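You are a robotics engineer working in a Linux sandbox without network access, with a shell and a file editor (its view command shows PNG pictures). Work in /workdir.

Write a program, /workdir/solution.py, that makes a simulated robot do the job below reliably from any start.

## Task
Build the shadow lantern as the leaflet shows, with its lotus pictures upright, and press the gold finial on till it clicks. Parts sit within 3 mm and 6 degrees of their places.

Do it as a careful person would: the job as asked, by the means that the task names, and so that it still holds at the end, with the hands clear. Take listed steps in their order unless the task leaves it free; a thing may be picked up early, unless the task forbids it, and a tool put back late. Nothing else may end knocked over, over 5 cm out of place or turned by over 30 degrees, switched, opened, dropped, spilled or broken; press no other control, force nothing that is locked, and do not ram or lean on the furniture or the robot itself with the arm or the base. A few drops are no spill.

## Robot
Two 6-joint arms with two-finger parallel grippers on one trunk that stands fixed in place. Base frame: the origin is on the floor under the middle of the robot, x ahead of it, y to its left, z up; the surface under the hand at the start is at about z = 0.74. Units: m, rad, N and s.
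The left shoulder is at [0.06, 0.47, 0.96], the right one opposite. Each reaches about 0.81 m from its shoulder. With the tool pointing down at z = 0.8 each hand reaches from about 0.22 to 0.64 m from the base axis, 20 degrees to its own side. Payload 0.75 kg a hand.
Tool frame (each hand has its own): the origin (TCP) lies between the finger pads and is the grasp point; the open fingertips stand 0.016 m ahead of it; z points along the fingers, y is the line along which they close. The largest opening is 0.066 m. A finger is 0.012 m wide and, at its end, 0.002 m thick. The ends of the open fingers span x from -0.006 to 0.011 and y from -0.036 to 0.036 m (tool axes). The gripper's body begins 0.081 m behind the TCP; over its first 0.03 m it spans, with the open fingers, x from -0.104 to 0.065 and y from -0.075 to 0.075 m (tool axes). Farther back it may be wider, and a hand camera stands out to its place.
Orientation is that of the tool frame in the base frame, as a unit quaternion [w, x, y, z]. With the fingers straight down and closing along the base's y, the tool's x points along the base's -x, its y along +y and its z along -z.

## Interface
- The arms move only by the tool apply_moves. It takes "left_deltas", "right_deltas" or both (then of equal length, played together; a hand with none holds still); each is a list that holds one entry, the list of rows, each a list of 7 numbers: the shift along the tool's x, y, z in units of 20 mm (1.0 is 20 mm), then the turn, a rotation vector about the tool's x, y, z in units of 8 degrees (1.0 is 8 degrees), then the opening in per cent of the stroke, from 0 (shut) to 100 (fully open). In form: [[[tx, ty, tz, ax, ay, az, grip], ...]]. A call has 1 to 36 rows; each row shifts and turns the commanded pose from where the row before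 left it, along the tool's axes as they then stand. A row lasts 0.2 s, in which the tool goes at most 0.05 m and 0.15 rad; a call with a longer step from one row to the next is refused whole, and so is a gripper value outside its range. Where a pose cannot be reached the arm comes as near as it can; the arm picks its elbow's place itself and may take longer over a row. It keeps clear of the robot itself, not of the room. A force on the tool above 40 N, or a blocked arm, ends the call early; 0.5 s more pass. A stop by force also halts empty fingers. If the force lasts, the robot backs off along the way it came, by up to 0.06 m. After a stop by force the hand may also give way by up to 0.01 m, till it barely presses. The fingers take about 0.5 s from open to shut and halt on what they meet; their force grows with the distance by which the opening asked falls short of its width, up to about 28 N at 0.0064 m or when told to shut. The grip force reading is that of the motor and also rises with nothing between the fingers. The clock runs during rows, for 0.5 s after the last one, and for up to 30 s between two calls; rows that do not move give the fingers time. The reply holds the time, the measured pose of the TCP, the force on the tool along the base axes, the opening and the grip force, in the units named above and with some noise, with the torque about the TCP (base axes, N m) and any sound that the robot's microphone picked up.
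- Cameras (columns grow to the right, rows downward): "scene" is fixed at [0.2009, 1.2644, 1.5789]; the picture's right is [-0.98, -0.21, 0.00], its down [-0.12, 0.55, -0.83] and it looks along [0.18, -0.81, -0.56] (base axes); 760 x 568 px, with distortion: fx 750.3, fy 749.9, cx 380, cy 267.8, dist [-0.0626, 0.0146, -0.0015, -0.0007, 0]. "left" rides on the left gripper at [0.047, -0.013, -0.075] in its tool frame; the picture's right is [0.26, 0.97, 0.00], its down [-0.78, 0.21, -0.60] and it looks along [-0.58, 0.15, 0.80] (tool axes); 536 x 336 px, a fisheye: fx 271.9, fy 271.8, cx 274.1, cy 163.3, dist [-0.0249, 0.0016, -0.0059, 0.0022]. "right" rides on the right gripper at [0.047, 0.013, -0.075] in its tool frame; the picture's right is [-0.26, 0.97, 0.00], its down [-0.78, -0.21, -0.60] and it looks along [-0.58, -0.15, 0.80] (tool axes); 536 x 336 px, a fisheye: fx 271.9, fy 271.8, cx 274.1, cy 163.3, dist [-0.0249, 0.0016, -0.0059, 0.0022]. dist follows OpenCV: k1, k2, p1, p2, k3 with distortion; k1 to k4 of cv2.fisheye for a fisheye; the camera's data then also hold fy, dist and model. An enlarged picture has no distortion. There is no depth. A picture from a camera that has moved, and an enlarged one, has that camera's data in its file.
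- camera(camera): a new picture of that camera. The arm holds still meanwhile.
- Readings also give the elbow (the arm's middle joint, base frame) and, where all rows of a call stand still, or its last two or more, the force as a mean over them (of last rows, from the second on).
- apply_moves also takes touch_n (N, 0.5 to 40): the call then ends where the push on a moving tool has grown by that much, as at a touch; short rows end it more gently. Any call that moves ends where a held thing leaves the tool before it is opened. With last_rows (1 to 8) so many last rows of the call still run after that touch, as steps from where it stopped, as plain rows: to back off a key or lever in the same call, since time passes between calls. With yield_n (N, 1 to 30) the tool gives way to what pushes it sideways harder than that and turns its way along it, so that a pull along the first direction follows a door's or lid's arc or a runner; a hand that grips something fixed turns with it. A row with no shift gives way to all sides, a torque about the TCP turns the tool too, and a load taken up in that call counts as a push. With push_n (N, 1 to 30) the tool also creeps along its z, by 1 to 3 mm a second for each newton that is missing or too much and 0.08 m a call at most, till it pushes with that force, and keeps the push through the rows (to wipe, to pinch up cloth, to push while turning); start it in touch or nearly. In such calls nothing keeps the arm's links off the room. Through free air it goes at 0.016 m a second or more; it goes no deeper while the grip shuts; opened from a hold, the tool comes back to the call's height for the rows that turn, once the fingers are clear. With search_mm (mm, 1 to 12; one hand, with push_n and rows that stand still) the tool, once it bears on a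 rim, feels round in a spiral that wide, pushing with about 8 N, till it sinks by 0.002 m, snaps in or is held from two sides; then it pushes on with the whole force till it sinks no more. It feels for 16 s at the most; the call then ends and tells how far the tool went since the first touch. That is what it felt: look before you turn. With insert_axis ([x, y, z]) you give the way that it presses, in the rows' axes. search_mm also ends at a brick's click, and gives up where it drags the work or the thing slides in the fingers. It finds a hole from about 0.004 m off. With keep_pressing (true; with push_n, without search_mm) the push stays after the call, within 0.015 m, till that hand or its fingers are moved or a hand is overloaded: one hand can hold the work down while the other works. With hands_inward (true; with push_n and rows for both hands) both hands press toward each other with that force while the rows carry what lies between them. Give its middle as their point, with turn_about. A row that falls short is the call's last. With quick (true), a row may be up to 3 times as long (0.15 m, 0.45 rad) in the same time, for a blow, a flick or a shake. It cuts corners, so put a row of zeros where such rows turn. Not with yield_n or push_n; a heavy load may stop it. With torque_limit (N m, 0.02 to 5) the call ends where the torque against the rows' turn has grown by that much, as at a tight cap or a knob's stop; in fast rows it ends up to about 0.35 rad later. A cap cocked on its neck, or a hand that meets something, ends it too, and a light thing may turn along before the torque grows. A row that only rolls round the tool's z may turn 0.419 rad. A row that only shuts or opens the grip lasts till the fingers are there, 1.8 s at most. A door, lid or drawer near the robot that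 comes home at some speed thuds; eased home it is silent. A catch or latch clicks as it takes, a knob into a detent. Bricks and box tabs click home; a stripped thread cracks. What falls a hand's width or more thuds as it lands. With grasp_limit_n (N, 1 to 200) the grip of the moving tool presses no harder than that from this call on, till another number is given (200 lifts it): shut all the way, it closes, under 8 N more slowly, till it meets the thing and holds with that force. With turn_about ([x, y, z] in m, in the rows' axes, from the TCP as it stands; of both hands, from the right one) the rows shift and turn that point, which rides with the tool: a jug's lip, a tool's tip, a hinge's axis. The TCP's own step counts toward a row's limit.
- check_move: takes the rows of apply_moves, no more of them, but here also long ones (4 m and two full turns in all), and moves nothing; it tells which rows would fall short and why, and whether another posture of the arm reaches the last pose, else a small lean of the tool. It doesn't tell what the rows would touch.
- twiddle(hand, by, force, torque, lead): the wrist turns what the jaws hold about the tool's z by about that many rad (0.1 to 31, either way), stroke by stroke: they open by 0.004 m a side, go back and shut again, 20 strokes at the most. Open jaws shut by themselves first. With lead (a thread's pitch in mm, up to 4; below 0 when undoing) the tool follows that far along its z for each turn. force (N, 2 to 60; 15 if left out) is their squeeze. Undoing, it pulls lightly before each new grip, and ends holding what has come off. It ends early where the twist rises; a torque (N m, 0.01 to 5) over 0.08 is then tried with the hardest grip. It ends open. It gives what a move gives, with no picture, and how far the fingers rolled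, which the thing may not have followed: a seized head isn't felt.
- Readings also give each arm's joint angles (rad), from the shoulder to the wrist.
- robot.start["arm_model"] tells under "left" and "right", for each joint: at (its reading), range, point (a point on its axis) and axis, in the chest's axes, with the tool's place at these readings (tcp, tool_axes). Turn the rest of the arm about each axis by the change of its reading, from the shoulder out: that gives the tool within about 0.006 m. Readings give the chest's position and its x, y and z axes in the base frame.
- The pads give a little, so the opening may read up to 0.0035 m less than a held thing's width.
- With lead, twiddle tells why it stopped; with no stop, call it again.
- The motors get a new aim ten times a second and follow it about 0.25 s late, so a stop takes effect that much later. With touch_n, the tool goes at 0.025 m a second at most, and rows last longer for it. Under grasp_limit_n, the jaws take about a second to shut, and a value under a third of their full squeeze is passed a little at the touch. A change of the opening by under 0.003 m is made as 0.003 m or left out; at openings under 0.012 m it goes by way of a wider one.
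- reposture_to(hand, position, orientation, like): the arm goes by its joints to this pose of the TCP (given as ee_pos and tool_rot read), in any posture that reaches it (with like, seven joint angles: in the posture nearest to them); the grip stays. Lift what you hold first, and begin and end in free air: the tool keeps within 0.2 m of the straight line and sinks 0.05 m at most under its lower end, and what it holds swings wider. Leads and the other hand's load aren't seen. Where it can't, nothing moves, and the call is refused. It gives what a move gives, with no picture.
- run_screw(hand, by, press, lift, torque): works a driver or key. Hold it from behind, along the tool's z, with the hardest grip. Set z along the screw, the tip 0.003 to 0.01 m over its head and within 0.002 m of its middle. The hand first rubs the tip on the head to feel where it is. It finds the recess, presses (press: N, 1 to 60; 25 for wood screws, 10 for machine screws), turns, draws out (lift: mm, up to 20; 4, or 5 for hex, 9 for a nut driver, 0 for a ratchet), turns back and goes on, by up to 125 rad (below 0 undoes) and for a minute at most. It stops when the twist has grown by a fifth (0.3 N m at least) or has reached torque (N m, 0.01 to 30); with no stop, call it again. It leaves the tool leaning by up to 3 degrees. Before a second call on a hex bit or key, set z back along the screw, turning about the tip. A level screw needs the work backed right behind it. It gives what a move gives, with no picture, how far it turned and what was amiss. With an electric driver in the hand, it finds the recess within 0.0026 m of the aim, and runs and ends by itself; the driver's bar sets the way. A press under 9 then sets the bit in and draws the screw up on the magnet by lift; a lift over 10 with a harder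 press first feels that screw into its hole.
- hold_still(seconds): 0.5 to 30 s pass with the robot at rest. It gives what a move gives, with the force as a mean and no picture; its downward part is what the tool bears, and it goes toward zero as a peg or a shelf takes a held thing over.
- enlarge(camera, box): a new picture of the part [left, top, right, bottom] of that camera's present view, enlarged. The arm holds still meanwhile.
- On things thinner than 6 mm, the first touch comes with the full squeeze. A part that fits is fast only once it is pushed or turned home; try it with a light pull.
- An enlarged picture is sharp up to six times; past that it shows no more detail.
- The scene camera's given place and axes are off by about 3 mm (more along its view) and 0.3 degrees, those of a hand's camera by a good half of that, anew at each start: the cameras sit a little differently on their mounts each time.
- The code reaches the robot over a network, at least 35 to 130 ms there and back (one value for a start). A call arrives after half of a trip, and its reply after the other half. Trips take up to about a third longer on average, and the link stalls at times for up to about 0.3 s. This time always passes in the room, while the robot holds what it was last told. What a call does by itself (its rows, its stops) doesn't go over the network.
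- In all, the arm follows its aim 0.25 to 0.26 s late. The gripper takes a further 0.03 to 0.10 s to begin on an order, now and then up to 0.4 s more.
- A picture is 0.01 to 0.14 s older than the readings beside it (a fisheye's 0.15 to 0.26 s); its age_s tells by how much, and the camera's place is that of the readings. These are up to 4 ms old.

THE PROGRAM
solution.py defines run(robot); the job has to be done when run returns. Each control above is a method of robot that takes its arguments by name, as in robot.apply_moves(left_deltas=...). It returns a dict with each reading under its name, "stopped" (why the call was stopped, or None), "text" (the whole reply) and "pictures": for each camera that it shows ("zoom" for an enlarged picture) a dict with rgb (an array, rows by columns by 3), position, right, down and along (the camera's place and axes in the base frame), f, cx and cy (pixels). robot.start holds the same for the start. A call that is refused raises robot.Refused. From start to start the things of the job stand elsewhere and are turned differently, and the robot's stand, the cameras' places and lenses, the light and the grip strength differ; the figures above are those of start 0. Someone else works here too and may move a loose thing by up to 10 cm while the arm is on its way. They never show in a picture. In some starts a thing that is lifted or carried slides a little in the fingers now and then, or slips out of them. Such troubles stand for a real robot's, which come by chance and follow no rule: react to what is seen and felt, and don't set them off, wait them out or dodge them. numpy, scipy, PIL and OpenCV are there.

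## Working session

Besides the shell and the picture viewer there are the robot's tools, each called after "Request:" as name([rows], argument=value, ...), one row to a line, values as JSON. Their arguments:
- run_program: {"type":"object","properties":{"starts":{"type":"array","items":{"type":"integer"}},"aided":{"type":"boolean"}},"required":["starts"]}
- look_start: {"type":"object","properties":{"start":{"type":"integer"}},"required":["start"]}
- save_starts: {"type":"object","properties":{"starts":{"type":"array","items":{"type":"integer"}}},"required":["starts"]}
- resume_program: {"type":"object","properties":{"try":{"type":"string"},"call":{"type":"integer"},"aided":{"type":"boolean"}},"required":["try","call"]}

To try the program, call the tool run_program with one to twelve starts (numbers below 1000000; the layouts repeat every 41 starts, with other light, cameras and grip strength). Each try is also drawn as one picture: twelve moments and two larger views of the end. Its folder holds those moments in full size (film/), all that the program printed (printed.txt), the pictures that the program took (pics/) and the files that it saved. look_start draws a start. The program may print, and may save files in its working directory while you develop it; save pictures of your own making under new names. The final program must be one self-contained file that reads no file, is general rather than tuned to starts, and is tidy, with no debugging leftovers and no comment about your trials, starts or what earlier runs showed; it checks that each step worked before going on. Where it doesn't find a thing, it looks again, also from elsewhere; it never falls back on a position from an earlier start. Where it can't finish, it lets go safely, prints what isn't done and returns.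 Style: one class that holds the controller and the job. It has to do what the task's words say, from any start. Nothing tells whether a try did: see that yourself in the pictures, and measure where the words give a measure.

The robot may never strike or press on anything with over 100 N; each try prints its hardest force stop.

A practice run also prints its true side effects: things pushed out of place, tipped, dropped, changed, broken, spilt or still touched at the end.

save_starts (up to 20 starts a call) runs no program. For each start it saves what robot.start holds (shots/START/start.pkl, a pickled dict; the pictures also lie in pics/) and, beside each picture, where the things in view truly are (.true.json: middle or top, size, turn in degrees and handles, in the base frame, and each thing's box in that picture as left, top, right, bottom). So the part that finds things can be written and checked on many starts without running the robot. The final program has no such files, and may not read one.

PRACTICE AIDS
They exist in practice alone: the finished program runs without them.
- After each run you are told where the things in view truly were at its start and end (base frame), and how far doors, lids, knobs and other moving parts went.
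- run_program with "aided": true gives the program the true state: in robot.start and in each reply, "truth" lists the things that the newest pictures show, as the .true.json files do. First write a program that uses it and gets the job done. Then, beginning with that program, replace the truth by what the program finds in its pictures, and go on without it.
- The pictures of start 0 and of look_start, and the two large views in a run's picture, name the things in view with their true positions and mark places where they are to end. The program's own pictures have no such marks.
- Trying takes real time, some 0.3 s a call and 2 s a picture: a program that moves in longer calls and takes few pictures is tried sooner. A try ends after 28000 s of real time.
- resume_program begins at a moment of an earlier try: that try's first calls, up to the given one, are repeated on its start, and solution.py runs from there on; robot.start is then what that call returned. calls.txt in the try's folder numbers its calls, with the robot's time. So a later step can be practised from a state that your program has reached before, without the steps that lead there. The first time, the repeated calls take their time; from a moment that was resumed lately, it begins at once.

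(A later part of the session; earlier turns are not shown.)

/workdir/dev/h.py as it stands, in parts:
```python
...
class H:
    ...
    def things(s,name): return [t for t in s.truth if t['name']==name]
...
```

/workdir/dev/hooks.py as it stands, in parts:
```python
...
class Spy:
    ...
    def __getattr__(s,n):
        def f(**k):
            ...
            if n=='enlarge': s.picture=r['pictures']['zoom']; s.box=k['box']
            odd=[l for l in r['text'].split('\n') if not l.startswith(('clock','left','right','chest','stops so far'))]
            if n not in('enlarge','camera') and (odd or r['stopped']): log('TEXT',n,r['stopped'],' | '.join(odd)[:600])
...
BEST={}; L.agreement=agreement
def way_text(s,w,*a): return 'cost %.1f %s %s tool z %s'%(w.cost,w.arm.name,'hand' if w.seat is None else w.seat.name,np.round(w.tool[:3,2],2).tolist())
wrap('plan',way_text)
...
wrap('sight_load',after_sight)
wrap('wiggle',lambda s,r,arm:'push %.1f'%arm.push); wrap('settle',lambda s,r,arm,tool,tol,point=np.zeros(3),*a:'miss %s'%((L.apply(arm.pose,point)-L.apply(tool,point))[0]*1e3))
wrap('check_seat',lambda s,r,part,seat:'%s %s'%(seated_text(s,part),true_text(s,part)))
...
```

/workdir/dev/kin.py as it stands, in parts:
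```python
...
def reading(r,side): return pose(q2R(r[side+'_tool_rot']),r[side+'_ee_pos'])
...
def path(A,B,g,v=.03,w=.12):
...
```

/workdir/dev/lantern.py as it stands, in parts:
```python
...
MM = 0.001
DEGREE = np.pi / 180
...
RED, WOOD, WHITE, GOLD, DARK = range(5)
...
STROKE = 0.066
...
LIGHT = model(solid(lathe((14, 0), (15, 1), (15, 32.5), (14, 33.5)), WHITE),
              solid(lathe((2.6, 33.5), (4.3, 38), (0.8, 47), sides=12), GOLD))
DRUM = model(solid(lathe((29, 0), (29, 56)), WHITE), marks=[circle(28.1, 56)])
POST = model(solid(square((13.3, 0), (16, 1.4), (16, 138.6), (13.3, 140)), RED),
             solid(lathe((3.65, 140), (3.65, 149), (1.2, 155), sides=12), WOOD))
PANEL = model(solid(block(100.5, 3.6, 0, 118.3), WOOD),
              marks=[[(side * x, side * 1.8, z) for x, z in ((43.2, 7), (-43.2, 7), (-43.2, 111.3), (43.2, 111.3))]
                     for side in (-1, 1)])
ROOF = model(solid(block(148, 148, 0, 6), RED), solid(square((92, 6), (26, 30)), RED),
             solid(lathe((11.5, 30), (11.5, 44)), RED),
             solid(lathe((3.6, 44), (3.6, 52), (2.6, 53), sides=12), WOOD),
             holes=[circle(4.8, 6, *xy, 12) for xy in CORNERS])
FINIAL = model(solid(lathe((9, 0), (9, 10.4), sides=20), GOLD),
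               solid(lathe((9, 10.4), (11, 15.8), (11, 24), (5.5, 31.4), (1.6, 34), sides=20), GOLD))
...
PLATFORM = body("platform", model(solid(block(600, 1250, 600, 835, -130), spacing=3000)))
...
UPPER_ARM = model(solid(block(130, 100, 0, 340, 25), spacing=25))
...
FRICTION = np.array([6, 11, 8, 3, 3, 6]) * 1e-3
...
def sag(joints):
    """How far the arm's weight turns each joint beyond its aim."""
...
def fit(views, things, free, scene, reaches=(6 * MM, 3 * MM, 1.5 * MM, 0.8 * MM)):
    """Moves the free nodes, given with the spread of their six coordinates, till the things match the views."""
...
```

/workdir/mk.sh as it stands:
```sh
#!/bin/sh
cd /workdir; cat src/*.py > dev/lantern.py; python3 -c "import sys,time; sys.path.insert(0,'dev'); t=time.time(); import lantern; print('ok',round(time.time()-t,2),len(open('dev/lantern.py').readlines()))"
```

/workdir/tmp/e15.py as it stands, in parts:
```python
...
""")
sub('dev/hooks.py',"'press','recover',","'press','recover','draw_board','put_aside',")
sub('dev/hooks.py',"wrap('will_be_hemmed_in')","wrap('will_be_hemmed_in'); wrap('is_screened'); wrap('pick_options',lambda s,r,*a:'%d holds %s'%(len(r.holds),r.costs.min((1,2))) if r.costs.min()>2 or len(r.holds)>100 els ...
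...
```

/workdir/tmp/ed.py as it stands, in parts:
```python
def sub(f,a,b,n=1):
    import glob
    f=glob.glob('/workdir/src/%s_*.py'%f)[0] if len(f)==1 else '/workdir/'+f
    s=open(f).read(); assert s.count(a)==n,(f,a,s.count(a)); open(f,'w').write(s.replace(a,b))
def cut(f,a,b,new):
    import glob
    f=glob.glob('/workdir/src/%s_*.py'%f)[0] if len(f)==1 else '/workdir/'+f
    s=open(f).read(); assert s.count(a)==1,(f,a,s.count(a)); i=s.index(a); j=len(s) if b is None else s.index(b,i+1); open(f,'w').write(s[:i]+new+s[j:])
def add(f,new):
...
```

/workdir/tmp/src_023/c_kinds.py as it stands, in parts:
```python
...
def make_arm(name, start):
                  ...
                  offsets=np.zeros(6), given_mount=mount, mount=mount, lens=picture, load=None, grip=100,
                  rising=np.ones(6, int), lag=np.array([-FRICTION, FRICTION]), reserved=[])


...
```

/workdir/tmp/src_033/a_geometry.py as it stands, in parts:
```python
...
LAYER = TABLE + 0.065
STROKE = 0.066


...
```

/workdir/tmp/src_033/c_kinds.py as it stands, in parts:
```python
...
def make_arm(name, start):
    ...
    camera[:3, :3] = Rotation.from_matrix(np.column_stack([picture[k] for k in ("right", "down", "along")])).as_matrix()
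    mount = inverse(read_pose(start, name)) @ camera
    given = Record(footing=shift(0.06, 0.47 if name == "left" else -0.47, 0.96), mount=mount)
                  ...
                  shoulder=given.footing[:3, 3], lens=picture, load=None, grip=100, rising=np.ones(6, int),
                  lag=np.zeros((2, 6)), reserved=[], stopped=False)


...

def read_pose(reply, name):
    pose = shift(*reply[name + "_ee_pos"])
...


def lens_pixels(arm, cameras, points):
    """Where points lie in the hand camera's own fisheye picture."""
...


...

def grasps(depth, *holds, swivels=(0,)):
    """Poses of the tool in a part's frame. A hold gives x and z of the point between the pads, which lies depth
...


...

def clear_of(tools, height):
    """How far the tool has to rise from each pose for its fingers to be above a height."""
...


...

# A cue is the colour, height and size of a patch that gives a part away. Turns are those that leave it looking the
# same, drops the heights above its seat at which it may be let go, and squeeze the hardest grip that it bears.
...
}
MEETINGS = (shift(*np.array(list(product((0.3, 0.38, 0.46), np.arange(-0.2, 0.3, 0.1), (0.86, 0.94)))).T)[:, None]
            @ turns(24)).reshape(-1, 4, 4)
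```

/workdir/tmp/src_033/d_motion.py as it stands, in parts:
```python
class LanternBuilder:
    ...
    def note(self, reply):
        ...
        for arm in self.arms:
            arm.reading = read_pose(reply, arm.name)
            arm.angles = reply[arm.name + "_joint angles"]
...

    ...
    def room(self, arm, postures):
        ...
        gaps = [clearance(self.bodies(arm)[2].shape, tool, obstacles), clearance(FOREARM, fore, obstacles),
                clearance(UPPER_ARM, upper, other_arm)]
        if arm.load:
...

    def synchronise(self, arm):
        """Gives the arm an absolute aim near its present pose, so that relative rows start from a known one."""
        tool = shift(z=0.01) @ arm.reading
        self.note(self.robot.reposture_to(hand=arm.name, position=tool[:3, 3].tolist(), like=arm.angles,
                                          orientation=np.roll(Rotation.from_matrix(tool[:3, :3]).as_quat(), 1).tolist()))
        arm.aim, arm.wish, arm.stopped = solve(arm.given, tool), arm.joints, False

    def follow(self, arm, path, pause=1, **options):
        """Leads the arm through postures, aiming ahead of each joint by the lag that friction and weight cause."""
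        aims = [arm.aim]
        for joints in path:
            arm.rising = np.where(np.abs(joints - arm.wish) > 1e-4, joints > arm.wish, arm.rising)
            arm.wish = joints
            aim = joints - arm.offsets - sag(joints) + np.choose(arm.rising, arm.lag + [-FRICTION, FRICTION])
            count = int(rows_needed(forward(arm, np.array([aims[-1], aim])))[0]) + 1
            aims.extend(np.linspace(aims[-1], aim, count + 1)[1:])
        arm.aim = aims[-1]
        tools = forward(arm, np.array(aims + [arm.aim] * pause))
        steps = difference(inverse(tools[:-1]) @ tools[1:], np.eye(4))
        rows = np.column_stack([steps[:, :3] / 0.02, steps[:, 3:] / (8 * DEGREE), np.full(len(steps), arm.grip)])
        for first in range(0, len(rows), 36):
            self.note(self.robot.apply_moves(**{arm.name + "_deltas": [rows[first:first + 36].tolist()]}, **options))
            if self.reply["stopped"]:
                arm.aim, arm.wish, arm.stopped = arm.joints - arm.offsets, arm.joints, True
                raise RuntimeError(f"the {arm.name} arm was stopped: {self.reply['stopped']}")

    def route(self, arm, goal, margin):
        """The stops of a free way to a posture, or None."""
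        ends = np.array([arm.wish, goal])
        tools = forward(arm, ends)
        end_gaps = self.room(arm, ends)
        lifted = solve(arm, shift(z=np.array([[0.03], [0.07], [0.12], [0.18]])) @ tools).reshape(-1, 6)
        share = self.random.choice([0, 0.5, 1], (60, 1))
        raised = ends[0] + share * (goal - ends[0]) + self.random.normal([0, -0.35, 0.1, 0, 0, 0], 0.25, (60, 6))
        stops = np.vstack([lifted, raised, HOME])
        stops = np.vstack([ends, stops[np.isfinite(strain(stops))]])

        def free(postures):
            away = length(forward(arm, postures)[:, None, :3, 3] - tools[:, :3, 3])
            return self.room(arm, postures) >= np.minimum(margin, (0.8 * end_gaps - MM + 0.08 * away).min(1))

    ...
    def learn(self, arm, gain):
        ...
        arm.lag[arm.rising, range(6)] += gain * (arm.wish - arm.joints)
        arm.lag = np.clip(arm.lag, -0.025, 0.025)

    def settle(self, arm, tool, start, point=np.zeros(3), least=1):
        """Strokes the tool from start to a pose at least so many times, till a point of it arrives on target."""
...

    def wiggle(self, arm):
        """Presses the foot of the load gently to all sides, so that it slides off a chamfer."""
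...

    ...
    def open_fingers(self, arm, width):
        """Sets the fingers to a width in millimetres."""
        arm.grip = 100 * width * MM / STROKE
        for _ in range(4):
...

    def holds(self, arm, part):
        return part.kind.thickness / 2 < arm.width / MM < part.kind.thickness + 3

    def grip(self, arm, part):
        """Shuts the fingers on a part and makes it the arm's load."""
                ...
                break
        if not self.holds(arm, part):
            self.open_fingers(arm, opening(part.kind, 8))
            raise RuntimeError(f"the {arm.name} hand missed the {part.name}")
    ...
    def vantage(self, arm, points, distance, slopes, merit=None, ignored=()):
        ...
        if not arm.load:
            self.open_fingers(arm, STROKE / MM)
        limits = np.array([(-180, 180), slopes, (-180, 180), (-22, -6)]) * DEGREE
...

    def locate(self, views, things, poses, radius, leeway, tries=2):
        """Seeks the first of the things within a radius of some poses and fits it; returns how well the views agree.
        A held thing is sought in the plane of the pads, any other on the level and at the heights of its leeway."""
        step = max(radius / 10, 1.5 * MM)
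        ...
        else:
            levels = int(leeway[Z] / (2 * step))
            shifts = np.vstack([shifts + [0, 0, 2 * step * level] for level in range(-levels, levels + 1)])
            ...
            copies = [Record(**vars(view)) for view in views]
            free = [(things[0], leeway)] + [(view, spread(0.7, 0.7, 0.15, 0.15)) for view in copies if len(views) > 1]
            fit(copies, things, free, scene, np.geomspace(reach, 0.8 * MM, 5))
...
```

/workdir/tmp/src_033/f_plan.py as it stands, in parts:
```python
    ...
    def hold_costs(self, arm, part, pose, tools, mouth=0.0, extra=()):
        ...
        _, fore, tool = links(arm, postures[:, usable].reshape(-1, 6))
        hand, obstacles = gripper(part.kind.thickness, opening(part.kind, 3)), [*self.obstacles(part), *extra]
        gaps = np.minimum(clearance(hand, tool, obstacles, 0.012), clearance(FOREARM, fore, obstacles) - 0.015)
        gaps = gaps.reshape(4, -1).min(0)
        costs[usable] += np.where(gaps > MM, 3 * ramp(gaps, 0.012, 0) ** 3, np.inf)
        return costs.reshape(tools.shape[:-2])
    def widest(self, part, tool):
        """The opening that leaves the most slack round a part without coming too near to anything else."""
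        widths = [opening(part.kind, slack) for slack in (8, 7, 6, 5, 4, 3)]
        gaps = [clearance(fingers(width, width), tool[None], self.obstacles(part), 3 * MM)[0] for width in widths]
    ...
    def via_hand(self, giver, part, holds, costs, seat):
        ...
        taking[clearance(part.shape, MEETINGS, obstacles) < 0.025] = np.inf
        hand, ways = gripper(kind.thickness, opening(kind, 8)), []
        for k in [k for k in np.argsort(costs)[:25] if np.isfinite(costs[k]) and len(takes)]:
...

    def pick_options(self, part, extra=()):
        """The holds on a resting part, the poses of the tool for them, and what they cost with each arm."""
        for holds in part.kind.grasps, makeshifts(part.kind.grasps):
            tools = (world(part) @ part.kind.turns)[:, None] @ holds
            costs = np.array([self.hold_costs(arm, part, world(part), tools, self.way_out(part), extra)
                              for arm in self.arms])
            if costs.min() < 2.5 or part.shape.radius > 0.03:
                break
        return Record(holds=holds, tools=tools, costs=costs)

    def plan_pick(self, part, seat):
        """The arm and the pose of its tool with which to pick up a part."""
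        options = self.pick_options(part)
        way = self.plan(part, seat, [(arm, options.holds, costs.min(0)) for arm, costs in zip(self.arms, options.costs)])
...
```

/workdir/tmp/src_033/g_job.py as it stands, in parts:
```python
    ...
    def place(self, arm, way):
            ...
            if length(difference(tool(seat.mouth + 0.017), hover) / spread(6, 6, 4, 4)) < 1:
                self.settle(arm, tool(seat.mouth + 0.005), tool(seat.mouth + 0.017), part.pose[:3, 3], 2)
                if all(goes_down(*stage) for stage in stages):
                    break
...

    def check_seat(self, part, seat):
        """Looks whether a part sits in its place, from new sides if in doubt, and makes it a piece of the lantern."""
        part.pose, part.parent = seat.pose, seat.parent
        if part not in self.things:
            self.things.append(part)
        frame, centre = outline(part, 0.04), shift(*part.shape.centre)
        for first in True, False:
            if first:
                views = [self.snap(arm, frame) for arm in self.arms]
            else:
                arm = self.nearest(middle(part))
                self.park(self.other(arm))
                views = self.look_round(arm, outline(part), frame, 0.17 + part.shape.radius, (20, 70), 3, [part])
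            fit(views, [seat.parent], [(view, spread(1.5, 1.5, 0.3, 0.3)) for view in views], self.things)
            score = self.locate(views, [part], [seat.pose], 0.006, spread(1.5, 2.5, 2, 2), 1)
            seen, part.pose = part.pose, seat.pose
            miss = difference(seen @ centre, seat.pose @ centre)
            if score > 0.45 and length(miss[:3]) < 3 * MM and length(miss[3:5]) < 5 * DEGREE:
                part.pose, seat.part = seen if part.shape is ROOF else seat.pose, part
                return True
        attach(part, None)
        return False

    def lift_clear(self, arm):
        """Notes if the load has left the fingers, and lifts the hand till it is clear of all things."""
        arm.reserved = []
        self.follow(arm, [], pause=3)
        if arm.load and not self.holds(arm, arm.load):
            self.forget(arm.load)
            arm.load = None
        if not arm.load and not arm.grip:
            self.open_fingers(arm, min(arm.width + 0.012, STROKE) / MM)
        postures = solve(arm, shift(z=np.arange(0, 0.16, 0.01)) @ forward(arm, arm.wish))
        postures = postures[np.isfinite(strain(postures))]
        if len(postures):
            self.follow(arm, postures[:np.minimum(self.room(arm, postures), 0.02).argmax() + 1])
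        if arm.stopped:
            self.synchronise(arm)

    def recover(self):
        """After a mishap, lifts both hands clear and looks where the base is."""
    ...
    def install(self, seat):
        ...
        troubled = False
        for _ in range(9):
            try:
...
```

```bash
cd /workdir/tmp; cat > e17.py <<'E'
from ed import *
cut('d','    def synchronise(self, arm):','    def route(self','''    def synchronise(self, arm):
        """Gives the arm an absolute command near its present pose, so that relative rows start from a known one."""
        position = np.round(arm.reading[:3, 3] + [0, 0, 0.01], 3).tolist()
        orientation = self.reply[arm.name + "_tool_rot"]
        try:
            self.note(self.robot.reposture_to(hand=arm.name, position=position, orientation=orientation,
                                              like=arm.angles))
            arm.command, arm.in_step = make_pose(position, orientation), True
        except self.robot.Refused:
            arm.command, arm.in_step = arm.reading, False
        arm.aim, arm.wish = solve(arm.given, arm.command), arm.joints

    def play(self, arm, tools, **options):
        """Commands a row for each pose of the tool, and watches that the arm follows and no load is lost."""
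        rows = [row_to(arm, tool) for tool in tools]
        self.note(self.robot.apply_moves(**{arm.name + "_deltas": [rows]}, **options))
        miss, trouble = difference(arm.reading, arm.command), self.reply["stopped"]
        if length(miss[:3]) > 0.06 or length(miss[3:]) > 0.15:
            trouble = trouble or "it has not followed its command"
        for hand in self.arms:
            if hand.load and hand.width < hand.load.kind.thickness * MM / 2:
                trouble = f"the {hand.load.name} has slipped out"
                self.forget(hand.load)
                hand.load = None
        if trouble:
            self.synchronise(arm)
            raise RuntimeError(f"the {arm.name} arm was halted: {trouble}")

    def follow(self, arm, path, pause=1, **options):
        """Leads the arm through postures, aiming ahead of each joint by the lag that friction and weight cause."""
        aims = [arm.aim]
        for joints in path:
            arm.rising = np.where(np.abs(joints - arm.wish) > 1e-4, joints > arm.wish, arm.rising)
            arm.wish = joints
            aim = joints - arm.offsets - sag(joints) + np.choose(arm.rising, arm.lag + [-FRICTION, FRICTION])
            count = int(rows_needed(forward(arm, np.array([aims[-1], aim])))[0]) + 1
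            aims.extend(np.linspace(aims[-1], aim, count + 1)[1:])
        arm.aim = aims[-1]
        tools = forward(arm.given, np.array(aims[1:] + [arm.aim] * pause))
        for first in range(0, len(tools), 36):
            self.play(arm, tools[first:first + 36], **options)

''')
sub('d','np.clip(arm.lag, -0.025, 0.025)','np.clip(arm.lag, -0.035, 0.035)')
cut('d','    def settle(self','    def wiggle(self','''    def settle(self, arm, tool, start, points=np.zeros(3), least=1):
        """Strokes the tool from start to a pose at least so many times, till some points of it arrive on target."""
        goal = solve(arm, tool)
        back = solve(arm, start) - goal
        back = np.copysign(np.maximum(np.abs(back), 0.6 * FRICTION), back)
        for stroke in range(12):
            self.follow(arm, goal + np.outer([1, 1, 0.75, 0.5, 0.25, 0], back), pause=3)
            misses = apply(arm.pose, points) - apply(tool, points)
            if arm.pose[Z, 3] > tool[Z, 3] + 5 * MM and (arm.push > 7 or stroke > 3):
                raise RuntimeError(f"the {arm.name} hand has met something")
            self.learn(arm, max(1 / (1.3 + stroke), 0.2))
            if stroke + 1 >= least and length(misses * [1, 1, 0.4]).max() < max(1.1, 0.5 + 0.12 * stroke) * MM:
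                return
        raise RuntimeError(f"the {arm.name} hand does not come to rest on its target")

''')
sub('d','''    def holds(self, arm, part):
        return part.kind.thickness / 2 < arm.width / MM < part.kind.thickness + 3

''','')
sub('d','        if not self.holds(arm, part):','        if not part.kind.thickness / 2 < arm.width / MM < part.kind.thickness + 3:')
sub('d','''            arm.reading = read_pose(reply, arm.name)''','''            arm.reading = make_pose(reply[arm.name + "_ee_pos"], reply[arm.name + "_tool_rot"])''')
sub('d','''                clearance(UPPER_ARM, upper, other_arm)]''','''                clearance(UPPER_ARM, upper, other_arm), leeway(arm, postures) + 0.01]''')
sub('c','inverse(read_pose(start, name)) @ camera','inverse(make_pose(start[name + "_ee_pos"], start[name + "_tool_rot"])) @ camera')
sub('c','reserved=[], stopped=False)','reserved=[])')
cut('c','def read_pose(','def lens_pixels(','''def make_pose(position, quaternion):
    pose = shift(*position)
    pose[:3, :3] = Rotation.from_quat(np.roll(quaternion, -1)).as_matrix()
    return pose


def row_to(arm, tool):
    """The row that takes the arm's command to a pose. Rows count to three decimals, so the command is kept up to date
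    with the rounded ones."""
    units = np.repeat([0.02, 8 * DEGREE], 3)
    row = np.round(difference(inverse(arm.command) @ tool, np.eye(4)) / units, 3)
    arm.command = arm.command @ nudged(np.eye(4), row * units)
    return [*row.tolist(), arm.grip]


def leeway(arm, postures):
    """How much nearer to its platform the robot would let the hand go; it reckons with open fingers and without
    the joints' errors."""
    width = round(STROKE / MM)
    return clearance(gripper(width, width), forward(arm.given, postures - arm.offsets), [PLATFORM]) - 0.009


''')
sub('f','''        gaps = gaps.reshape(4, -1).min(0)
''','''        gaps = np.minimum(gaps.reshape(4, -1).min(0), leeway(arm, postures[0, usable]) + MM)
''')
cut('g','    def lift_clear(self','    def recover(self','''    def lift_clear(self, arm):
        """Lifts the hand till it is clear of all things."""
        arm.reserved = []
        self.follow(arm, [], pause=3)
        if not arm.load and not arm.grip:
            self.open_fingers(arm, min(arm.width + 0.012, STROKE) / MM)
        postures = solve(arm, shift(z=np.arange(0, 0.16, 0.01)) @ forward(arm, arm.wish))
        postures = postures[np.isfinite(strain(postures))]
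        if len(postures):
            self.follow(arm, postures[:np.minimum(self.room(arm, postures), 0.02).argmax() + 1])
        if not arm.in_step:
            self.synchronise(arm)

''')
sub('g','''                self.settle(arm, tool(seat.mouth + 0.005), tool(seat.mouth + 0.017), part.pose[:3, 3], 2)
''','''                foot = apply(part.pose, np.outer([-0.7, 0.7], [part.shape.high[X], 0, 0]))
                self.settle(arm, tool(seat.mouth + 0.005), tool(seat.mouth + 0.017), foot, 2)
''')
cut('g','    def check_seat(self','    def lift_clear(self','''    def check_seat(self, part, seat):
        """Looks whether a part sits in its place, from new sides if in doubt, and makes it a piece of the lantern."""
        part.pose, part.parent = seat.pose, seat.parent
        if part not in self.things:
            self.things.append(part)
        frame, centre = outline(part, 0.04), shift(*part.shape.centre)
        poses = shift(z=np.array([0, 5, 10, 15, 24]) * MM) @ seat.pose
        for enough in 0.7, 0.45:
            part.pose = seat.pose
            if enough > 0.5:
                views = [self.snap(arm, frame) for arm in self.arms]
            else:
                arm = self.nearest(middle(part))
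                self.park(self.other(arm))
                views = self.look_round(arm, outline(part), frame, 0.17 + part.shape.radius, (25, 70), 3, [part],
                                        world(part)[:3, Y] if part.shape is PANEL else None)
            fit(views, [seat.parent], [(view, spread(1.5, 1.5, 0.3, 0.3)) for view in views], self.things)
            score = self.locate(views, [part], poses, 0.006, spread(1.5, 2.5, 2, 2), len(poses))
            miss = difference(part.pose @ centre, seat.pose @ centre)
            if score > enough and length(miss[:3]) < 3 * MM and length(miss[3:5]) < 5 * DEGREE:
                part.pose, seat.part = part.pose if part.shape is ROOF else seat.pose, part
                return True
        attach(part, None)
        return False

''')
sub('d','''    def locate(self, views, things, poses, radius, leeway, tries=2):''','''    def locate(self, views, things, poses, radius, slack, tries=2):''')
sub('d','at the heights of its leeway','at the heights of its slack')
sub('d','int(leeway[Z] /','int(slack[Z] /')
sub('d','[(things[0], leeway)]','[(things[0], slack)]')
sub('dev/hooks.py',"""if not l.startswith(('clock','left','right','chest','stops so far'))]""","""if not KNOWN.match(l)]""")
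sub('dev/hooks.py',"SEEN={}\n","SEEN={}\nKNOWN=__import__('re').compile(r'(clock|(left|right)_[\\w ]+|(left|right) joints allow.*|chest \\w+|stops so far): ')\n")
sub('dev/hooks.py',"'miss %s'%((L.apply(arm.pose,point)-L.apply(tool,point))[0]*1e3))","'miss %s'%((L.apply(arm.pose,point)-L.apply(tool,point)).mean(0)*1e3))")
E
python3 e17.py; cd ..; ./mk.sh; cat tmp/fake.py | head -70; cat tmp/t2.py
```

```text
ok 0.36 1759
from off import *
import traceback
TR=pickle.load(open('/workdir/tmp/truths.pkl','rb'))
B=LanternBuilder
def setup(k):
    b=builder(); T=TR[k]; P=list(b.parts); b.things=[]; b.keep_out=LOOSE_THINGS
    for t in T:
        R=turn(Z,np.radians(t['yaw']))@turn(X,np.radians(t['tilt'])); n=t['name']
        def put(x): x.pose=shift(*t['centre'])@R@shift(*-x.shape.centre); b.things.append(x)
        if n=='lantern base': put(b.base); b.base.pose[2,3]=TABLE
        elif 'board' in n:
            x=body(n[8:],BOARD,shift(*t['centre'][:2],TABLE)@R); b.things+=[x,body(n[8:13]+' rack',POST_RACK if 'post' in n else PANEL_RACK,parent=x)]; x.found=x.pose
        elif 'leaflet' not in n:
            p=[p for p in P if p.name[:-2] in n]
            if p: put(p[0]); P.remove(p[0])
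    for p in b.parts:
        if p.shape is PANEL and p not in P: attach(p,([x for x in b.things if x.name=='panel board']+[None])[0])
    for p in P: b.parts.remove(p); b.seats.remove([s for s in b.seats if s.kind is p.kind][0])
    b.things.append(body('leaflet',LEAFLET,shift(b.base.pose[0,3]+.255,b.base.pose[1,3],TABLE)@turn(Z,-np.pi/2)))
    for a in b.arms: a.joints=a.wish=a.aim=HOME; a.pose=forward(a,HOME); a.width=.066; a.push=0
    b.reply={'text':'click'}; b.rows=0; b.say=[]
    return b
def follow(s,arm,path,pause=1,**o):
    s.rows+=len(path)+pause+2.5
    if len(path)>1:
        Q=np.array(path); _,fore,tool=links(arm,Q); ign=[arm]+[p for p in s.parts if p.parent is None and p is s.cur]+([s.cur] if s.cur.parent in s.arms else [])
        g=clearance(s.bodies(arm)[2].shape,tool,s.obstacles(*ign)+s.bodies(s.other(arm))).min()
        if g<0.0005: s.say.append('HIT%.0f(%s)'%(g*1e3,sys._getframe(2).f_code.co_name))
        if not np.isfinite(strain(Q)).all(): s.say.append('LIMIT(%s)'%sys._getframe(2).f_code.co_name)
    if len(path): arm.joints=arm.wish=arm.aim=np.array(path[-1]); arm.pose=forward(arm,arm.joints)
    arm.width=arm.grip*STROKE/100 if arm.grip else s.cur.kind.thickness*MM
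B.follow=follow; B.snap=lambda s,a,p:Record(name='v'); B.locate=lambda *a,**k:1; L.fit=lambda *a,**k:0; L.agreement=lambda *a:1; B.still_there=lambda *a:True; B.press=lambda s,*a:setattr(s,'clicked',True); B.fit_load=lambda *a:True
def w(n,f):
    o=getattr(B,n)
    def g(s,*a,**k): return f(o,s,*a,**k)
    setattr(B,n,g)
def pick(o,s,part,*a): s.cur=part; s.say.append('| '+part.name[:5]); return o(s,part,*a)
w('pick',pick)
def draw(o,s,part,*a): s.cur=part; s.say.append('| draw DT9'); return o(s,part,*a)
w('draw_board',draw); B.relocate=lambda *a:0
def plan(o,s,part,seat,starts):
    r=o(s,part,seat,starts)
    if len(starts)==1 or 1: s.say.append('%s%s%.1f'%(r.arm.name[0].upper(),'' if r.seat is seat else 'h' if r.seat is None else 't',r.cost)) if len(starts)>1 or part.parent else 0
    return r
w('plan',plan)
def van(o,s,*a,**k):
    r=o(s,*a,**k)
    if not r: s.say.append('NOVIEW')
    return r
w('vantage',van)
def rec(o,s): raise LookupError(str(sys.exc_info()[1]))
w('recover',rec); L.print=lambda *a:0
def one(k):
    t=time.process_time(); b=setup(k); ok='ok'
    try: b.build()
    except LookupError as e: ok='FAIL '+str(e)
    except Exception: ok=traceback.format_exc()[-330:]
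    return '%d %s %.0fs cpu%.0f'%(k,ok,b.rows*.2,time.process_time()-t),b.say
if __name__=='__main__':
    from multiprocessing import Pool
    ks=[int(a) for a in sys.argv[2:]] or list(TR)
    for h,s in Pool(2).imap(one,ks):
        print(h,' '.join(s if sys.argv[1]=='v' else [x for x in s if x[:3] in('HIT','LIM','NOV')]+(s[-4:] if 'ok' not in h else [])),flush=True)
from fake import *
def diag(b,part,seat):
    tools=(world(part)@part.kind.turns)[:,None]@part.kind.grasps; K=len(part.kind.grasps)
    print('  ',part.name,(middle(part)*1e3).round(),'axis',part.pose[:3,2].round(2).tolist(),'near',[(t.name,round(clearance(part.shape,part.pose[None],[t],.1)[0]*1e3)) for t in b.things if t is not part and clearance(part.shape,part.pose[None],[t],.1)[0]<.07])
    for arm in b.arms:
        c=b.hold_costs(arm,part,world(part),tools); e=b.seating(arm,part,part.kind.grasps,seat)[0]
        flat=tools.reshape(-1,4,4); ok=np.isfinite(strain(solve(arm,flat))); hand=gripper(part.kind.thickness,opening(part.kind,3))
        g=clearance(hand,flat,b.obstacles(part),.012)
        print('    ',arm.name,'reach',ok.sum(),'clear',(g>MM).sum(),'both',(ok&(g>MM)).sum(),'best gap %.1f'%(g[ok].max(initial=-1)*1e3),'pick',c.min(0).round(1).tolist() if K<20 else np.isfinite(c).sum(),'seat',e.round(1).tolist() if K<20 else np.isfinite(e).sum())
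def pp(o,s,part,seat):
    try: return o(s,part,seat)
    except RuntimeError: diag(s,part,seat); raise
w('plan_pick',pp)
def vant(o,s,*a,**k): return False
B.look_round=lambda s,*a:[0]; B.sight_load=lambda *a:True
def reach(o,s,arm,q): s.follow(arm,[q])
w('reach',reach)
from multiprocessing import Pool
for h,s in Pool(2).imap(one,[int(k) for k in sys.argv[1:]] or list(TR)):
    t=' '.join(s).split('|')[1:]; print(h,*[x.replace('  ',' ') for x in t if any(y[1:2] in('t','T') or y[:3] in('HIT','LIM') or (y[0] in 'LR' and float(y.lstrip('LRht'))>4) for y in x.split()[1:])],sep='|',flush=True)
```

```bash
cd /workdir/tmp; python3 - <<'E'
from ed import *
sub('dev/hooks.py',"    for a in b.arms:\n        pass\n","    b.reply=robot.start; b.note(robot.start)\n    for a in b.arms: b.synchronise(a)\n")
sub('g','for _ in range(9):','for _ in range(12):')
E
cd ..; ./mk.sh; cd tmp; OMP_NUM_THREADS=1 python3 t2.py 2>&1 | cut -c1-220
```

```text
ok 0.33 1759
0 ok 508s cpu4
1 ok 509s cpu9| finia Lt9.6 Lt6.1 
2 ok 484s cpu3
3 ok 526s cpu13| finia Lt6.9 Lt4.0 
4 ok 493s cpu9
5 ok 494s cpu3
6 ok 532s cpu7| tea l Rt3.5 Rt3.2 
7 ok 536s cpu7| tea l Rt4.6 Rt4.5 | drum Rt6.3 Rt2.4 | panel R4.2 R3.3 
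8 ok 498s cpu3
9 ok 511s cpu3| panel Rh4.1 Rh3.4 L1.4 | panel R4.5 R3.6 
10 ok 533s cpu10| tea l Rt3.4 Rt3.3 | tea l L4.9 L4.5 
11 ok 522s cpu11| tea l Rt5.3 Rt7.5 | tea l R6.6 R3.9 | finia L5.0 L1.1
12 ok 550s cpu14| tea l Lt8.2 Lt5.9 | tea l Rt7.1 Rt6.3 
13 ok 538s cpu9| tea l Lt5.0 Lt4.6 | panel Rh6.6 Rh5.9 L4.2 
14 FAIL None 470s cpu10
15 ok 549s cpu8| tea l R5.0 R4.4 | draw DT9 | tea l Rt6.1 Rt5.0 
16 ok 535s cpu6| tea l Lt6.2 Lt5.7 | panel Rh5.2 Rh4.6 L2.8 
17 ok 532s cpu8| tea l Rt6.6 Rt6.4 | tea l R4.3 R2.9 
18 ok 537s cpu5| draw DT9 | tea l Rt4.1 Rt3.4 
19 ok 522s cpu12| finia Lt7.1 Lt4.0 
20 ok 510s cpu7| finia Lt5.8 Lt4.6 
21 ok 507s cpu7| finia Lt5.7 Lt4.7 
22 ok 494s cpu3| panel R4.1 R3.1 
23 ok 544s cpu10| tea l Rt6.1 Rt5.0 | finia Lt8.2 Lt5.9 
24 ok 495s cpu6| panel Rh4.2 Rh3.6 L2.2 
25 ok 496s cpu3
26 ok 550s cpu7| tea l Rt4.2 Rt5.3 
28 ok 510s cpu3
29 ok 496s cpu3
```

```bash
cd /workdir/tmp; cat > e18.py <<'E'
from ed import *
cut('c','def grasps(','def clear_of(','''def grasps(depth, *holds, swivels=(0,), roll=0):
    """Poses of the tool in a part's frame. A hold gives x and z of the point between the pads, which lies depth
    ahead of the TCP, and the first and last tilt of the tool; all in millimetres and degrees."""
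    return np.array([turn(Z, swivel * DEGREE) @ shift(x * MM, 0, z * MM) @ turn(Y, np.pi + tilt * DEGREE)
                     @ turn(Z, (roll + flip) * DEGREE) @ shift(-3 * MM, 0, -depth * MM)
                     for x, z, first, last in holds for tilt in range(first, last + 1, 15)
                     for swivel in swivels for flip in (0, 180)])


def refined(holds):
    """Some holds on a round part together with others that lie between them or are shallower."""
    return np.vstack([turn(Z, swivel * DEGREE) @ holds @ turn(Y, tilt * DEGREE) @ shift(z=-depth * MM)
                      for swivel, tilt, depth in product((0, 7.5), (0, 7.5), (0, 2.5))])


def span(kind, hold):
    """How thick a part is between the fingers, in whole millimetres."""
    return round(kind.shape.high[Z] / MM) if abs(hold[Z, Y]) > 0.9 else kind.thickness


def opening(thickness, slack):
    """The width, in whole millimetres, that leaves some slack on either side of a part."""
    return min(thickness + 2 * slack, OPEN)


''')
sub('a','STROKE = 0.066\n','OPEN = 66\n')
sub('c','''    width = round(STROKE / MM)
    return clearance(gripper(width, width), forward''','''    return clearance(gripper(OPEN, OPEN), forward''')
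sub('d','arm.grip = 100 * width * MM / STROKE','arm.grip = 100 * width / OPEN')
sub('d','self.open_fingers(arm, STROKE / MM)','self.open_fingers(arm, OPEN)')
sub('g','min(arm.width + 0.012, STROKE) / MM','opening(arm.width / MM, 6)')
sub('g','opening(part.kind, 8)','opening(part.kind.thickness, 8)')
sub('f','opening(kind, 8)','opening(kind.thickness, 8)')
sub('f','''        hand, obstacles = gripper(part.kind.thickness, opening(part.kind, 3)), [*self.obstacles(part), *extra]
''','''        thickness = span(part.kind, inverse(pose) @ flat[0])
        hand, obstacles = gripper(thickness, opening(thickness, 3)), [*self.obstacles(part), *extra]
''')
sub('f','''        widths = [opening(part.kind, slack) for slack in (8, 7, 6, 5, 4, 3)]''','''        widths = [opening(span(part.kind, inverse(world(part)) @ tool), slack) for slack in (8, 7, 6, 5, 4, 3)]''')
sub('d','''        if not part.kind.thickness / 2 < arm.width / MM < part.kind.thickness + 3:
            self.open_fingers(arm, opening(part.kind, 8))''','''        thickness = span(part.kind, inverse(world(part)) @ arm.pose)
        if not thickness / 2 < arm.width / MM < thickness + 3:
            self.open_fingers(arm, opening(thickness, 8))''')
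cut('f','    def pick_options(','    def plan_pick(','''    def pick_options(self, part, extra=()):
        """The holds on a resting part, the poses of the tool for them, and what they cost with each arm."""
        options = []
        for holds in part.kind.grasps, *part.kind.makeshifts:
            tools = (world(part) @ part.kind.turns)[:, None] @ holds
            costs = np.array([self.hold_costs(arm, part, world(part), tools, self.way_out(part), extra)
                              for arm in self.arms])
            options.insert(0, Record(holds=holds, tools=tools, costs=costs))
            if costs.min() < 2.5:
                break
        return min(options, key=lambda option: option.costs.min())

''')
cut('c','# A cue is the colour','MEETINGS = ','''def make_kind(shape, thickness, symmetry, holds, cues, rests, makeshifts=(), drops=(0,), squeeze=200, slender=False):
    """A kind of part. It looks the same after each of so many turns (symmetry). Makeshifts are holds for tight spots,
    a cue is the colour, height and size of a patch that gives it away, rests are the ways it may lie, drops the
    heights above its seat at which it may be let go, and squeeze is the hardest grip that it bears."""
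    return Record(shape=shape, thickness=thickness, turns=turns(symmetry), grasps=holds, cues=cues, stances=rests,
                  makeshifts=makeshifts, drops=drops, squeeze=squeeze, slender=slender)


LIGHT_GRASPS = grasps(10, (0, 25, 0, 135))
FINIAL_GRASPS = grasps(10, (0, 19.5, 0, 135))
KINDS = {
    "tea light": make_kind(LIGHT, 30, 24, LIGHT_GRASPS, [(WHITE, 0.025, 0.022)], stances((0, 70, 90)),
                           makeshifts=[refined(LIGHT_GRASPS)], drops=(3, 7, 11)),
    "drum": make_kind(DRUM, 58, 24, grasps(4, (0, 42, 0, 75)), [(GOLD, 0.06, 0.045), (WHITE, 0.04, 0.045)],
                      stances((0, 10, 17, 90)), squeeze=6),
    "post": make_kind(POST, 16, 4, grasps(3, (0, 128, 0, 75), (0, 108, 30, 90), (0, 70, 60, 90)),
                      [(RED, 0.015, 0.014)], stances([90], step=8), slender=True),
    "panel": make_kind(PANEL, 4, 2, grasps(4, *[(x, 114, 0, 60) for x in (-25, 0, 25)], (44, 112, 30, 90),
                                           (47, 70, 60, 90)),
                       [(GOLD, 0.008, 0.08)], stances([90], step=8), drops=(0, 12, 24), slender=True),
    "roof": make_kind(ROOF, 23, 4, grasps(9, (0, 39, 0, 45), swivels=range(0, 90, 15)), [(RED, 0.025, 0.12)],
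                      stances([0], 90, 6)),
    "finial": make_kind(FINIAL, 22, 24, FINIAL_GRASPS, [(GOLD, 0.015, 0.016)], stances((0, 90, 110)),
                        makeshifts=[refined(FINIAL_GRASPS), grasps(10, (0, 17, 90, 90), roll=90)]),
}
''')
sub('tmp/fake.py','arm.grip*STROKE/100 if arm.grip else s.cur.kind.thickness*MM','arm.grip*OPEN*MM/100 if arm.grip else span(s.cur.kind,inverse(world(s.cur))@arm.pose)*MM')
sub('tmp/t2.py','opening(part.kind,3)','opening(part.kind.thickness,3)')
E
python3 e18.py; cd ..; ./mk.sh; grep -n STROKE src/*; cd tmp; OMP_NUM_THREADS=1 python3 t2.py 1 3 11 14 19 20 21 23 2>&1 | cut -c1-220
```

```text
ok 0.36 1773
1 ok 509s cpu8| finia Lt9.6 Lt6.1 
3 ok 500s cpu8
11 ok 522s cpu11| tea l Rt5.3 Rt7.5 | tea l R6.6 R3.9 | finia L5.0 L1.1
14 FAIL None 470s cpu9
19 ok 522s cpu12| finia Lt7.1 Lt4.0 
20 ok 510s cpu7| finia Lt5.8 Lt4.6 
21 ok 507s cpu7| finia Lt5.7 Lt4.7 
   finial 1 [202. -55. 751.] axis [-0.52, 0.86, 0.0] near [('panel board', 13)]
     left reach 148 clear 0 both 0 best gap -0.3 pick 0 seat 14
     right reach 114 clear 0 both 0 best gap 0.5 pick 0 seat 10
23 ok 544s cpu10| tea l Rt6.1 Rt5.0 | finia Lt8.2 Lt5.9 
```

```bash
cd /workdir/tmp; cat > t4.py <<'E'
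from fake import *
for k in map(int,sys.argv[1:]):
    b=setup(k); part=[p for p in b.parts if p.shape is FINIAL][0]; print(k,middle(part)*1e3,part.pose[:3,2].round(2).tolist())
    for holds in part.kind.grasps,*part.kind.makeshifts:
        tools=(world(part)@part.kind.turns)[:,None]@holds; flat=tools.reshape(-1,4,4)
        for arm in b.arms:
            c=b.hold_costs(arm,part,world(part),tools,b.way_out(part)); q=solve(arm,flat); ok=np.isfinite(strain(q))
            th=span(part.kind,holds[0]); g=clearance(gripper(th,opening(th,3)),flat,b.obstacles(part),.012); lw=leeway(arm,q)
            print('  ',len(holds),arm.name,'cost %.1f'%c.min(),'reach',ok.sum(),'clear',(ok&(g>MM)).sum(),'leeway',(ok&(lw>0)).sum(),'both',(ok&(g>MM)&(lw>0)).sum())
            if len(holds)==2:
                for i in np.flatnonzero(ok&(flat[:,2,2]<-.5)): print('       ',flat[i,:3,2].round(2).tolist(),flat[i,:3,0].round(2).tolist(),'gap %.1f lee %.1f strain %.1f'%(g[i]*1e3,lw[i]*1e3,strain(q[i])),[t.name for t in b.obstacles(part) if clearance(gripper(th,opening(th,3)),flat[[i]],[t])[0]<.002])
E
python3 t4.py 14; python3 fake.py v 3 | tr '|' '\n' | tail -3
```

```text
14 [202. -55. 751.] [-0.52, 0.86, 0.0]
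   20 left cost inf reach 148 clear 0 leeway 4 both 0
   20 right cost inf reach 114 clear 0 leeway 4 both 0
   160 left cost inf reach 1164 clear 2 leeway 30 both 0
   160 right cost inf reach 893 clear 6 leeway 26 both 0
   2 left cost inf reach 13 clear 2 leeway 0 both 0
        [0.43, 0.26, -0.87] [-0.74, -0.45, -0.5] gap -1.0 lee -12.3 strain 1.4 ['table', 'platform']
        [0.22, 0.13, -0.97] [0.83, 0.5, 0.26] gap -33.2 lee -11.3 strain 0.6 ['platform']
        [0.22, 0.13, -0.97] [-0.83, -0.5, -0.26] gap -28.3 lee -11.3 strain 0.7 ['platform']
        [0.0, -0.0, -1.0] [0.86, 0.52, 0.0] gap -22.7 lee -9.4 strain 0.3 ['platform']
        [0.0, -0.0, -1.0] [-0.86, -0.52, -0.0] gap -17.6 lee -9.4 strain 0.4 ['platform']
        [-0.22, -0.13, -0.97] [0.83, 0.5, -0.26] gap -10.2 lee -25.9 strain 0.4 ['platform']
        [-0.22, -0.13, -0.97] [-0.83, -0.5, 0.26] gap -5.2 lee -20.9 strain 0.4 ['platform']
        [-0.43, -0.26, -0.87] [0.74, 0.45, -0.5] gap 1.8 lee -12.1 strain 0.5 ['table']
        [-0.43, -0.26, -0.87] [-0.74, -0.45, 0.5] gap 1.9 lee -7.7 strain 0.4 ['tea light 1']
        [-0.61, -0.36, -0.71] [0.61, 0.36, -0.71] gap -3.2 lee -0.5 strain 0.7 ['table', 'tea light 1']
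        [-0.61, -0.36, -0.71] [-0.61, -0.36, 0.71] gap -0.3 lee -3.5 strain 0.6 ['table', 'base', 'tea light 1']
   2 right cost inf reach 18 clear 2 leeway 0 both 0
        [0.61, 0.36, -0.71] [0.61, 0.36, 0.71] gap -0.3 lee -12.5 strain 0.3 ['table', 'platform', 'drum 1']
        [0.61, 0.36, -0.71] [-0.61, -0.36, -0.71] gap -6.3 lee -19.3 strain 0.6 ['table', 'platform', 'drum 1']
        [0.43, 0.26, -0.87] [0.74, 0.45, 0.5] gap -41.0 lee -12.3 strain 1.0 ['platform']
        [0.43, 0.26, -0.87] [-0.74, -0.45, -0.5] gap -1.0 lee -12.3 strain 1.1 ['table', 'platform']
        [0.22, 0.13, -0.97] [0.83, 0.5, 0.26] gap -33.2 lee -11.3 strain 0.6 ['platform']
        [0.22, 0.13, -0.97] [-0.83, -0.5, -0.26] gap -28.3 lee -11.3 strain 0.4 ['platform']
        [0.0, -0.0, -1.0] [0.86, 0.52, 0.0] gap -22.7 lee -9.4 strain 0.4 ['platform']
        [0.0, -0.0, -1.0] [-0.86, -0.52, -0.0] gap -17.6 lee -9.4 strain 0.1 ['platform']
        [-0.22, -0.13, -0.97] [0.83, 0.5, -0.26] gap -10.2 lee -25.9 strain 0.4 ['platform']
        [-0.22, -0.13, -0.97] [-0.83, -0.5, 0.26] gap -5.2 lee -20.9 strain 0.1 ['platform']
        [-0.43, -0.26, -0.87] [0.74, 0.45, -0.5] gap 1.8 lee -12.1 strain 0.6 ['table']
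        [-0.43, -0.26, -0.87] [-0.74, -0.45, 0.5] gap 1.9 lee -7.7 strain 0.2 ['tea light 1']
        [-0.61, -0.36, -0.71] [0.61, 0.36, -0.71] gap -3.2 lee -0.5 strain 1.5 ['table', 'tea light 1']
        [-0.61, -0.36, -0.71] [-0.61, -0.36, 0.71] gap -0.3 lee -3.5 strain 1.3 ['table', 'base', 'tea light 1']
                                                                                                           ^^^^^
AttributeError: 'LanternBuilder' object has no attribute 'cur'
 3s cpu0 
```

```bash
cd /workdir; cat dev/probe.py; cat tmp/p2.py; ls runs/033_start14/ck runs/033_start14/film | head -40; python3 -c "
import cv2
im=cv2.imread('shots/14/pics/000_scene.png'); print(im.shape)
cv2.imwrite('tmp/a.png',cv2.resize(im[130:500,250:760],None,fx=2,fy=2,interpolation=cv2.INTER_CUBIC))"
```

```text
import pickle, time
import numpy as np
from lantern import *
def rows(arm,path):
    tools=forward(arm,np.array(path)); s=difference(inverse(tools[:-1])@tools[1:],np.eye(4))
    return np.column_stack([s[:,:3]/.02,s[:,3:]/(8*DEGREE),np.full(len(s),50)]).tolist()
def run(robot):
    b=LanternBuilder(robot); out=[]; rnd=np.random.default_rng(int(robot.start['left_ee_pos'][0]*1e4)); f=open('log.txt','w',buffering=1)
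    for a in b.arms: b.synchronise(a)
    b.keep_out=LOOSE_THINGS
    for a in b.arms: b.park(a)
    t0=time.time()
    while time.time()-t0<420:
        a=b.arms[rnd.integers(2)]; side=np.sign(a.shoulder[1])
        T=shift(rnd.uniform(.17,.3),side*rnd.uniform(-.1,.56),rnd.uniform(.755,.85))@turn(Z,rnd.uniform(-3.14,3.14))@turn(Y,np.pi-rnd.uniform(0,1.1))@turn(Z,rnd.uniform(-3.14,3.14))
        Q=solve(a,shift(z=np.array([.16,.1,.05,0]))@T)
        if not np.isfinite(strain(Q)).all() or np.ptp(Q[:,3])>1: continue
        g=clearance(gripper(28,28),T[None],FURNITURE[1:],.08)[0]
        if not -.008<g<.06 or clearance(gripper(28,28),T[None],FURNITURE[:1])[0]<0: continue
        path=np.vstack([np.linspace(a.aim,Q[0],6),Q[1:]])
        try: r=robot.check_move(**{a.name+'_deltas':[rows(a,path)]}); t=r['text']
        except robot.Refused as e: t='REFUSED '+str(e)
        out.append((a.name,T,Q[-1],g,t)); print(a.name,(T[:3,3]*1e3).round(),'%.0f'%(g*1e3),repr(t[:400]),file=f)
    pickle.dump(out,open('probe.pkl','wb'))
from off import *
from scipy.optimize import minimize
D=[x for s in(14,1) for x in pickle.load(open('/workdir/runs/034_start%d/probe.pkl'%s,'rb'))]
T=np.array([x[1] for x in D]); g=np.array([x[3] for x in D])*1e3; bad=np.array(['short' in x[4] for x in D])
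m=g<35; T=T[m]; bad=bad[m]
def sd(P,x0,z0):
    a,b=P[...,0]-x0,P[...,2]-z0
    return np.hypot(np.maximum(a,0),np.maximum(b,0))+np.minimum(np.maximum(a,b),0)
def boxpts(c,h,n=7):
    u=np.linspace(-1,1,n); E=[]
    for ax in range(3):
        for s1 in(-1,1):
            for s2 in(-1,1):
                p=np.zeros((n,3)); p[:,ax]=u; p[:,(ax+1)%3]=s1; p[:,(ax+2)%3]=s2; E.append(p)
    return c+np.vstack(E)*h
R,t=T[:,:3,:3],T[:,:3,3]*1e3
def sdf(P,x0,z0): return sd(np.einsum('nij,kj->nki',R[:,[0,0,2]],P)+t[:,None,[0,0,2]],x0,z0).min(1)
def report(name,d):
    th=np.sort(d); err=[(((d<x)!=bad).mean(),x) for x in th[::40]]; print(name,'err %.3f at %.1f'%min(err),'max bad %.1f min good %.1f'%(np.percentile(d[bad],99.5),np.percentile(d[~bad],.5)))
for w in 0,28,40,66:
    P=np.vstack([s.points for s in gripper(w,w).solids])*1e3
    for x0,z0 in (170,835),(175,835),(170,845),(180,835),(165,845),(180,825): report((w,x0,z0),sdf(P,x0,z0))
runs/033_start14/ck:
135_316.2.pkl
172_389.2.pkl
217_471.1.pkl
258_560.3.pkl
298_645.0.pkl
341_734.9.pkl
389_834.2.pkl
43_105.2.pkl
444_947.8.pkl
512_1096.8.pkl
564_1196.8.pkl
645_1366.7.pkl
690_1457.2.pkl
98_238.8.pkl

runs/033_start14/film:
00_0s.png
01_61s.png
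02_113s.png
03_205s.png
04_298s.png
05_461s.png
06_637s.png
07_930s.png
08_1094s.png
09_1354s.png
10_1590s.png
11_1876s.png
(568, 760, 3)
```

View /workdir/tmp/a.png

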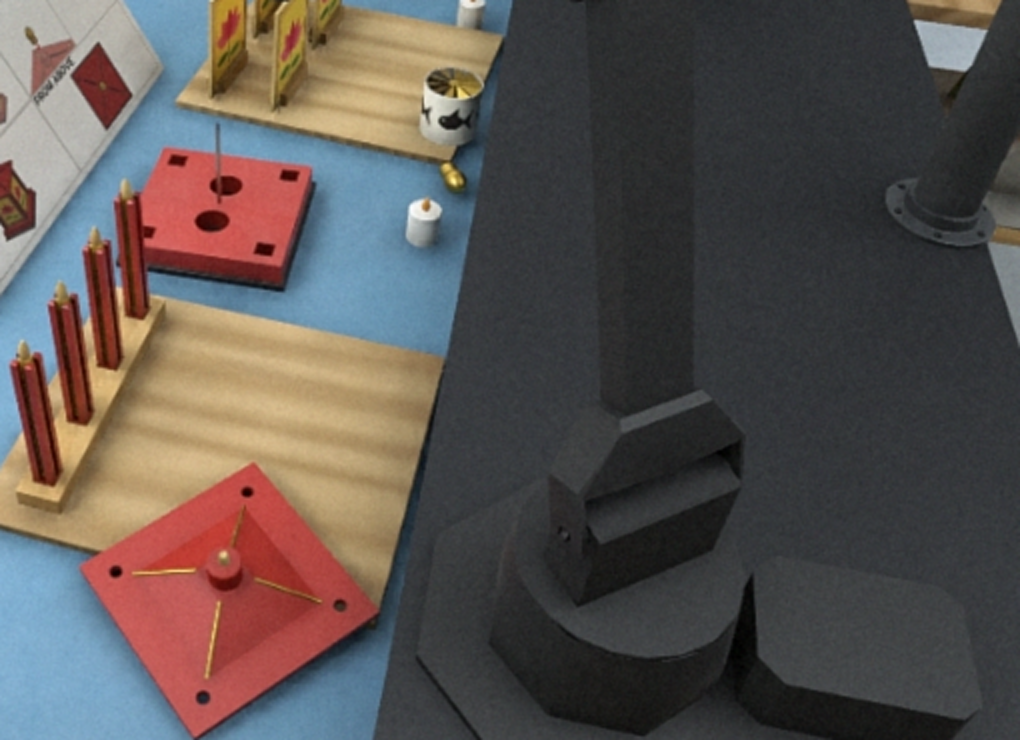

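```bash
cd /workdir; sed -i 's/    for a in b.arms: b.park(a)/    for a in b.arms: b.park(a); b.open_fingers(a,20)/; s/np.full(len(s),50)/np.full(len(s),30)/; s/t0<420/t0<200/; s/if not -.008<g<.06/if not -.008<g<.035/; s/rnd.uniform(.17,.3)/rnd.uniform(.17,.25)/; s/rnd.uniform(.755,.85)/rnd.uniform(.755,.8)/' dev/probe.py; cat > solution.py <<'E'
import sys; sys.path.insert(0,'/workdir/dev')
import probe
def run(robot): probe.run(robot)
E
```

```text
(no output)
```

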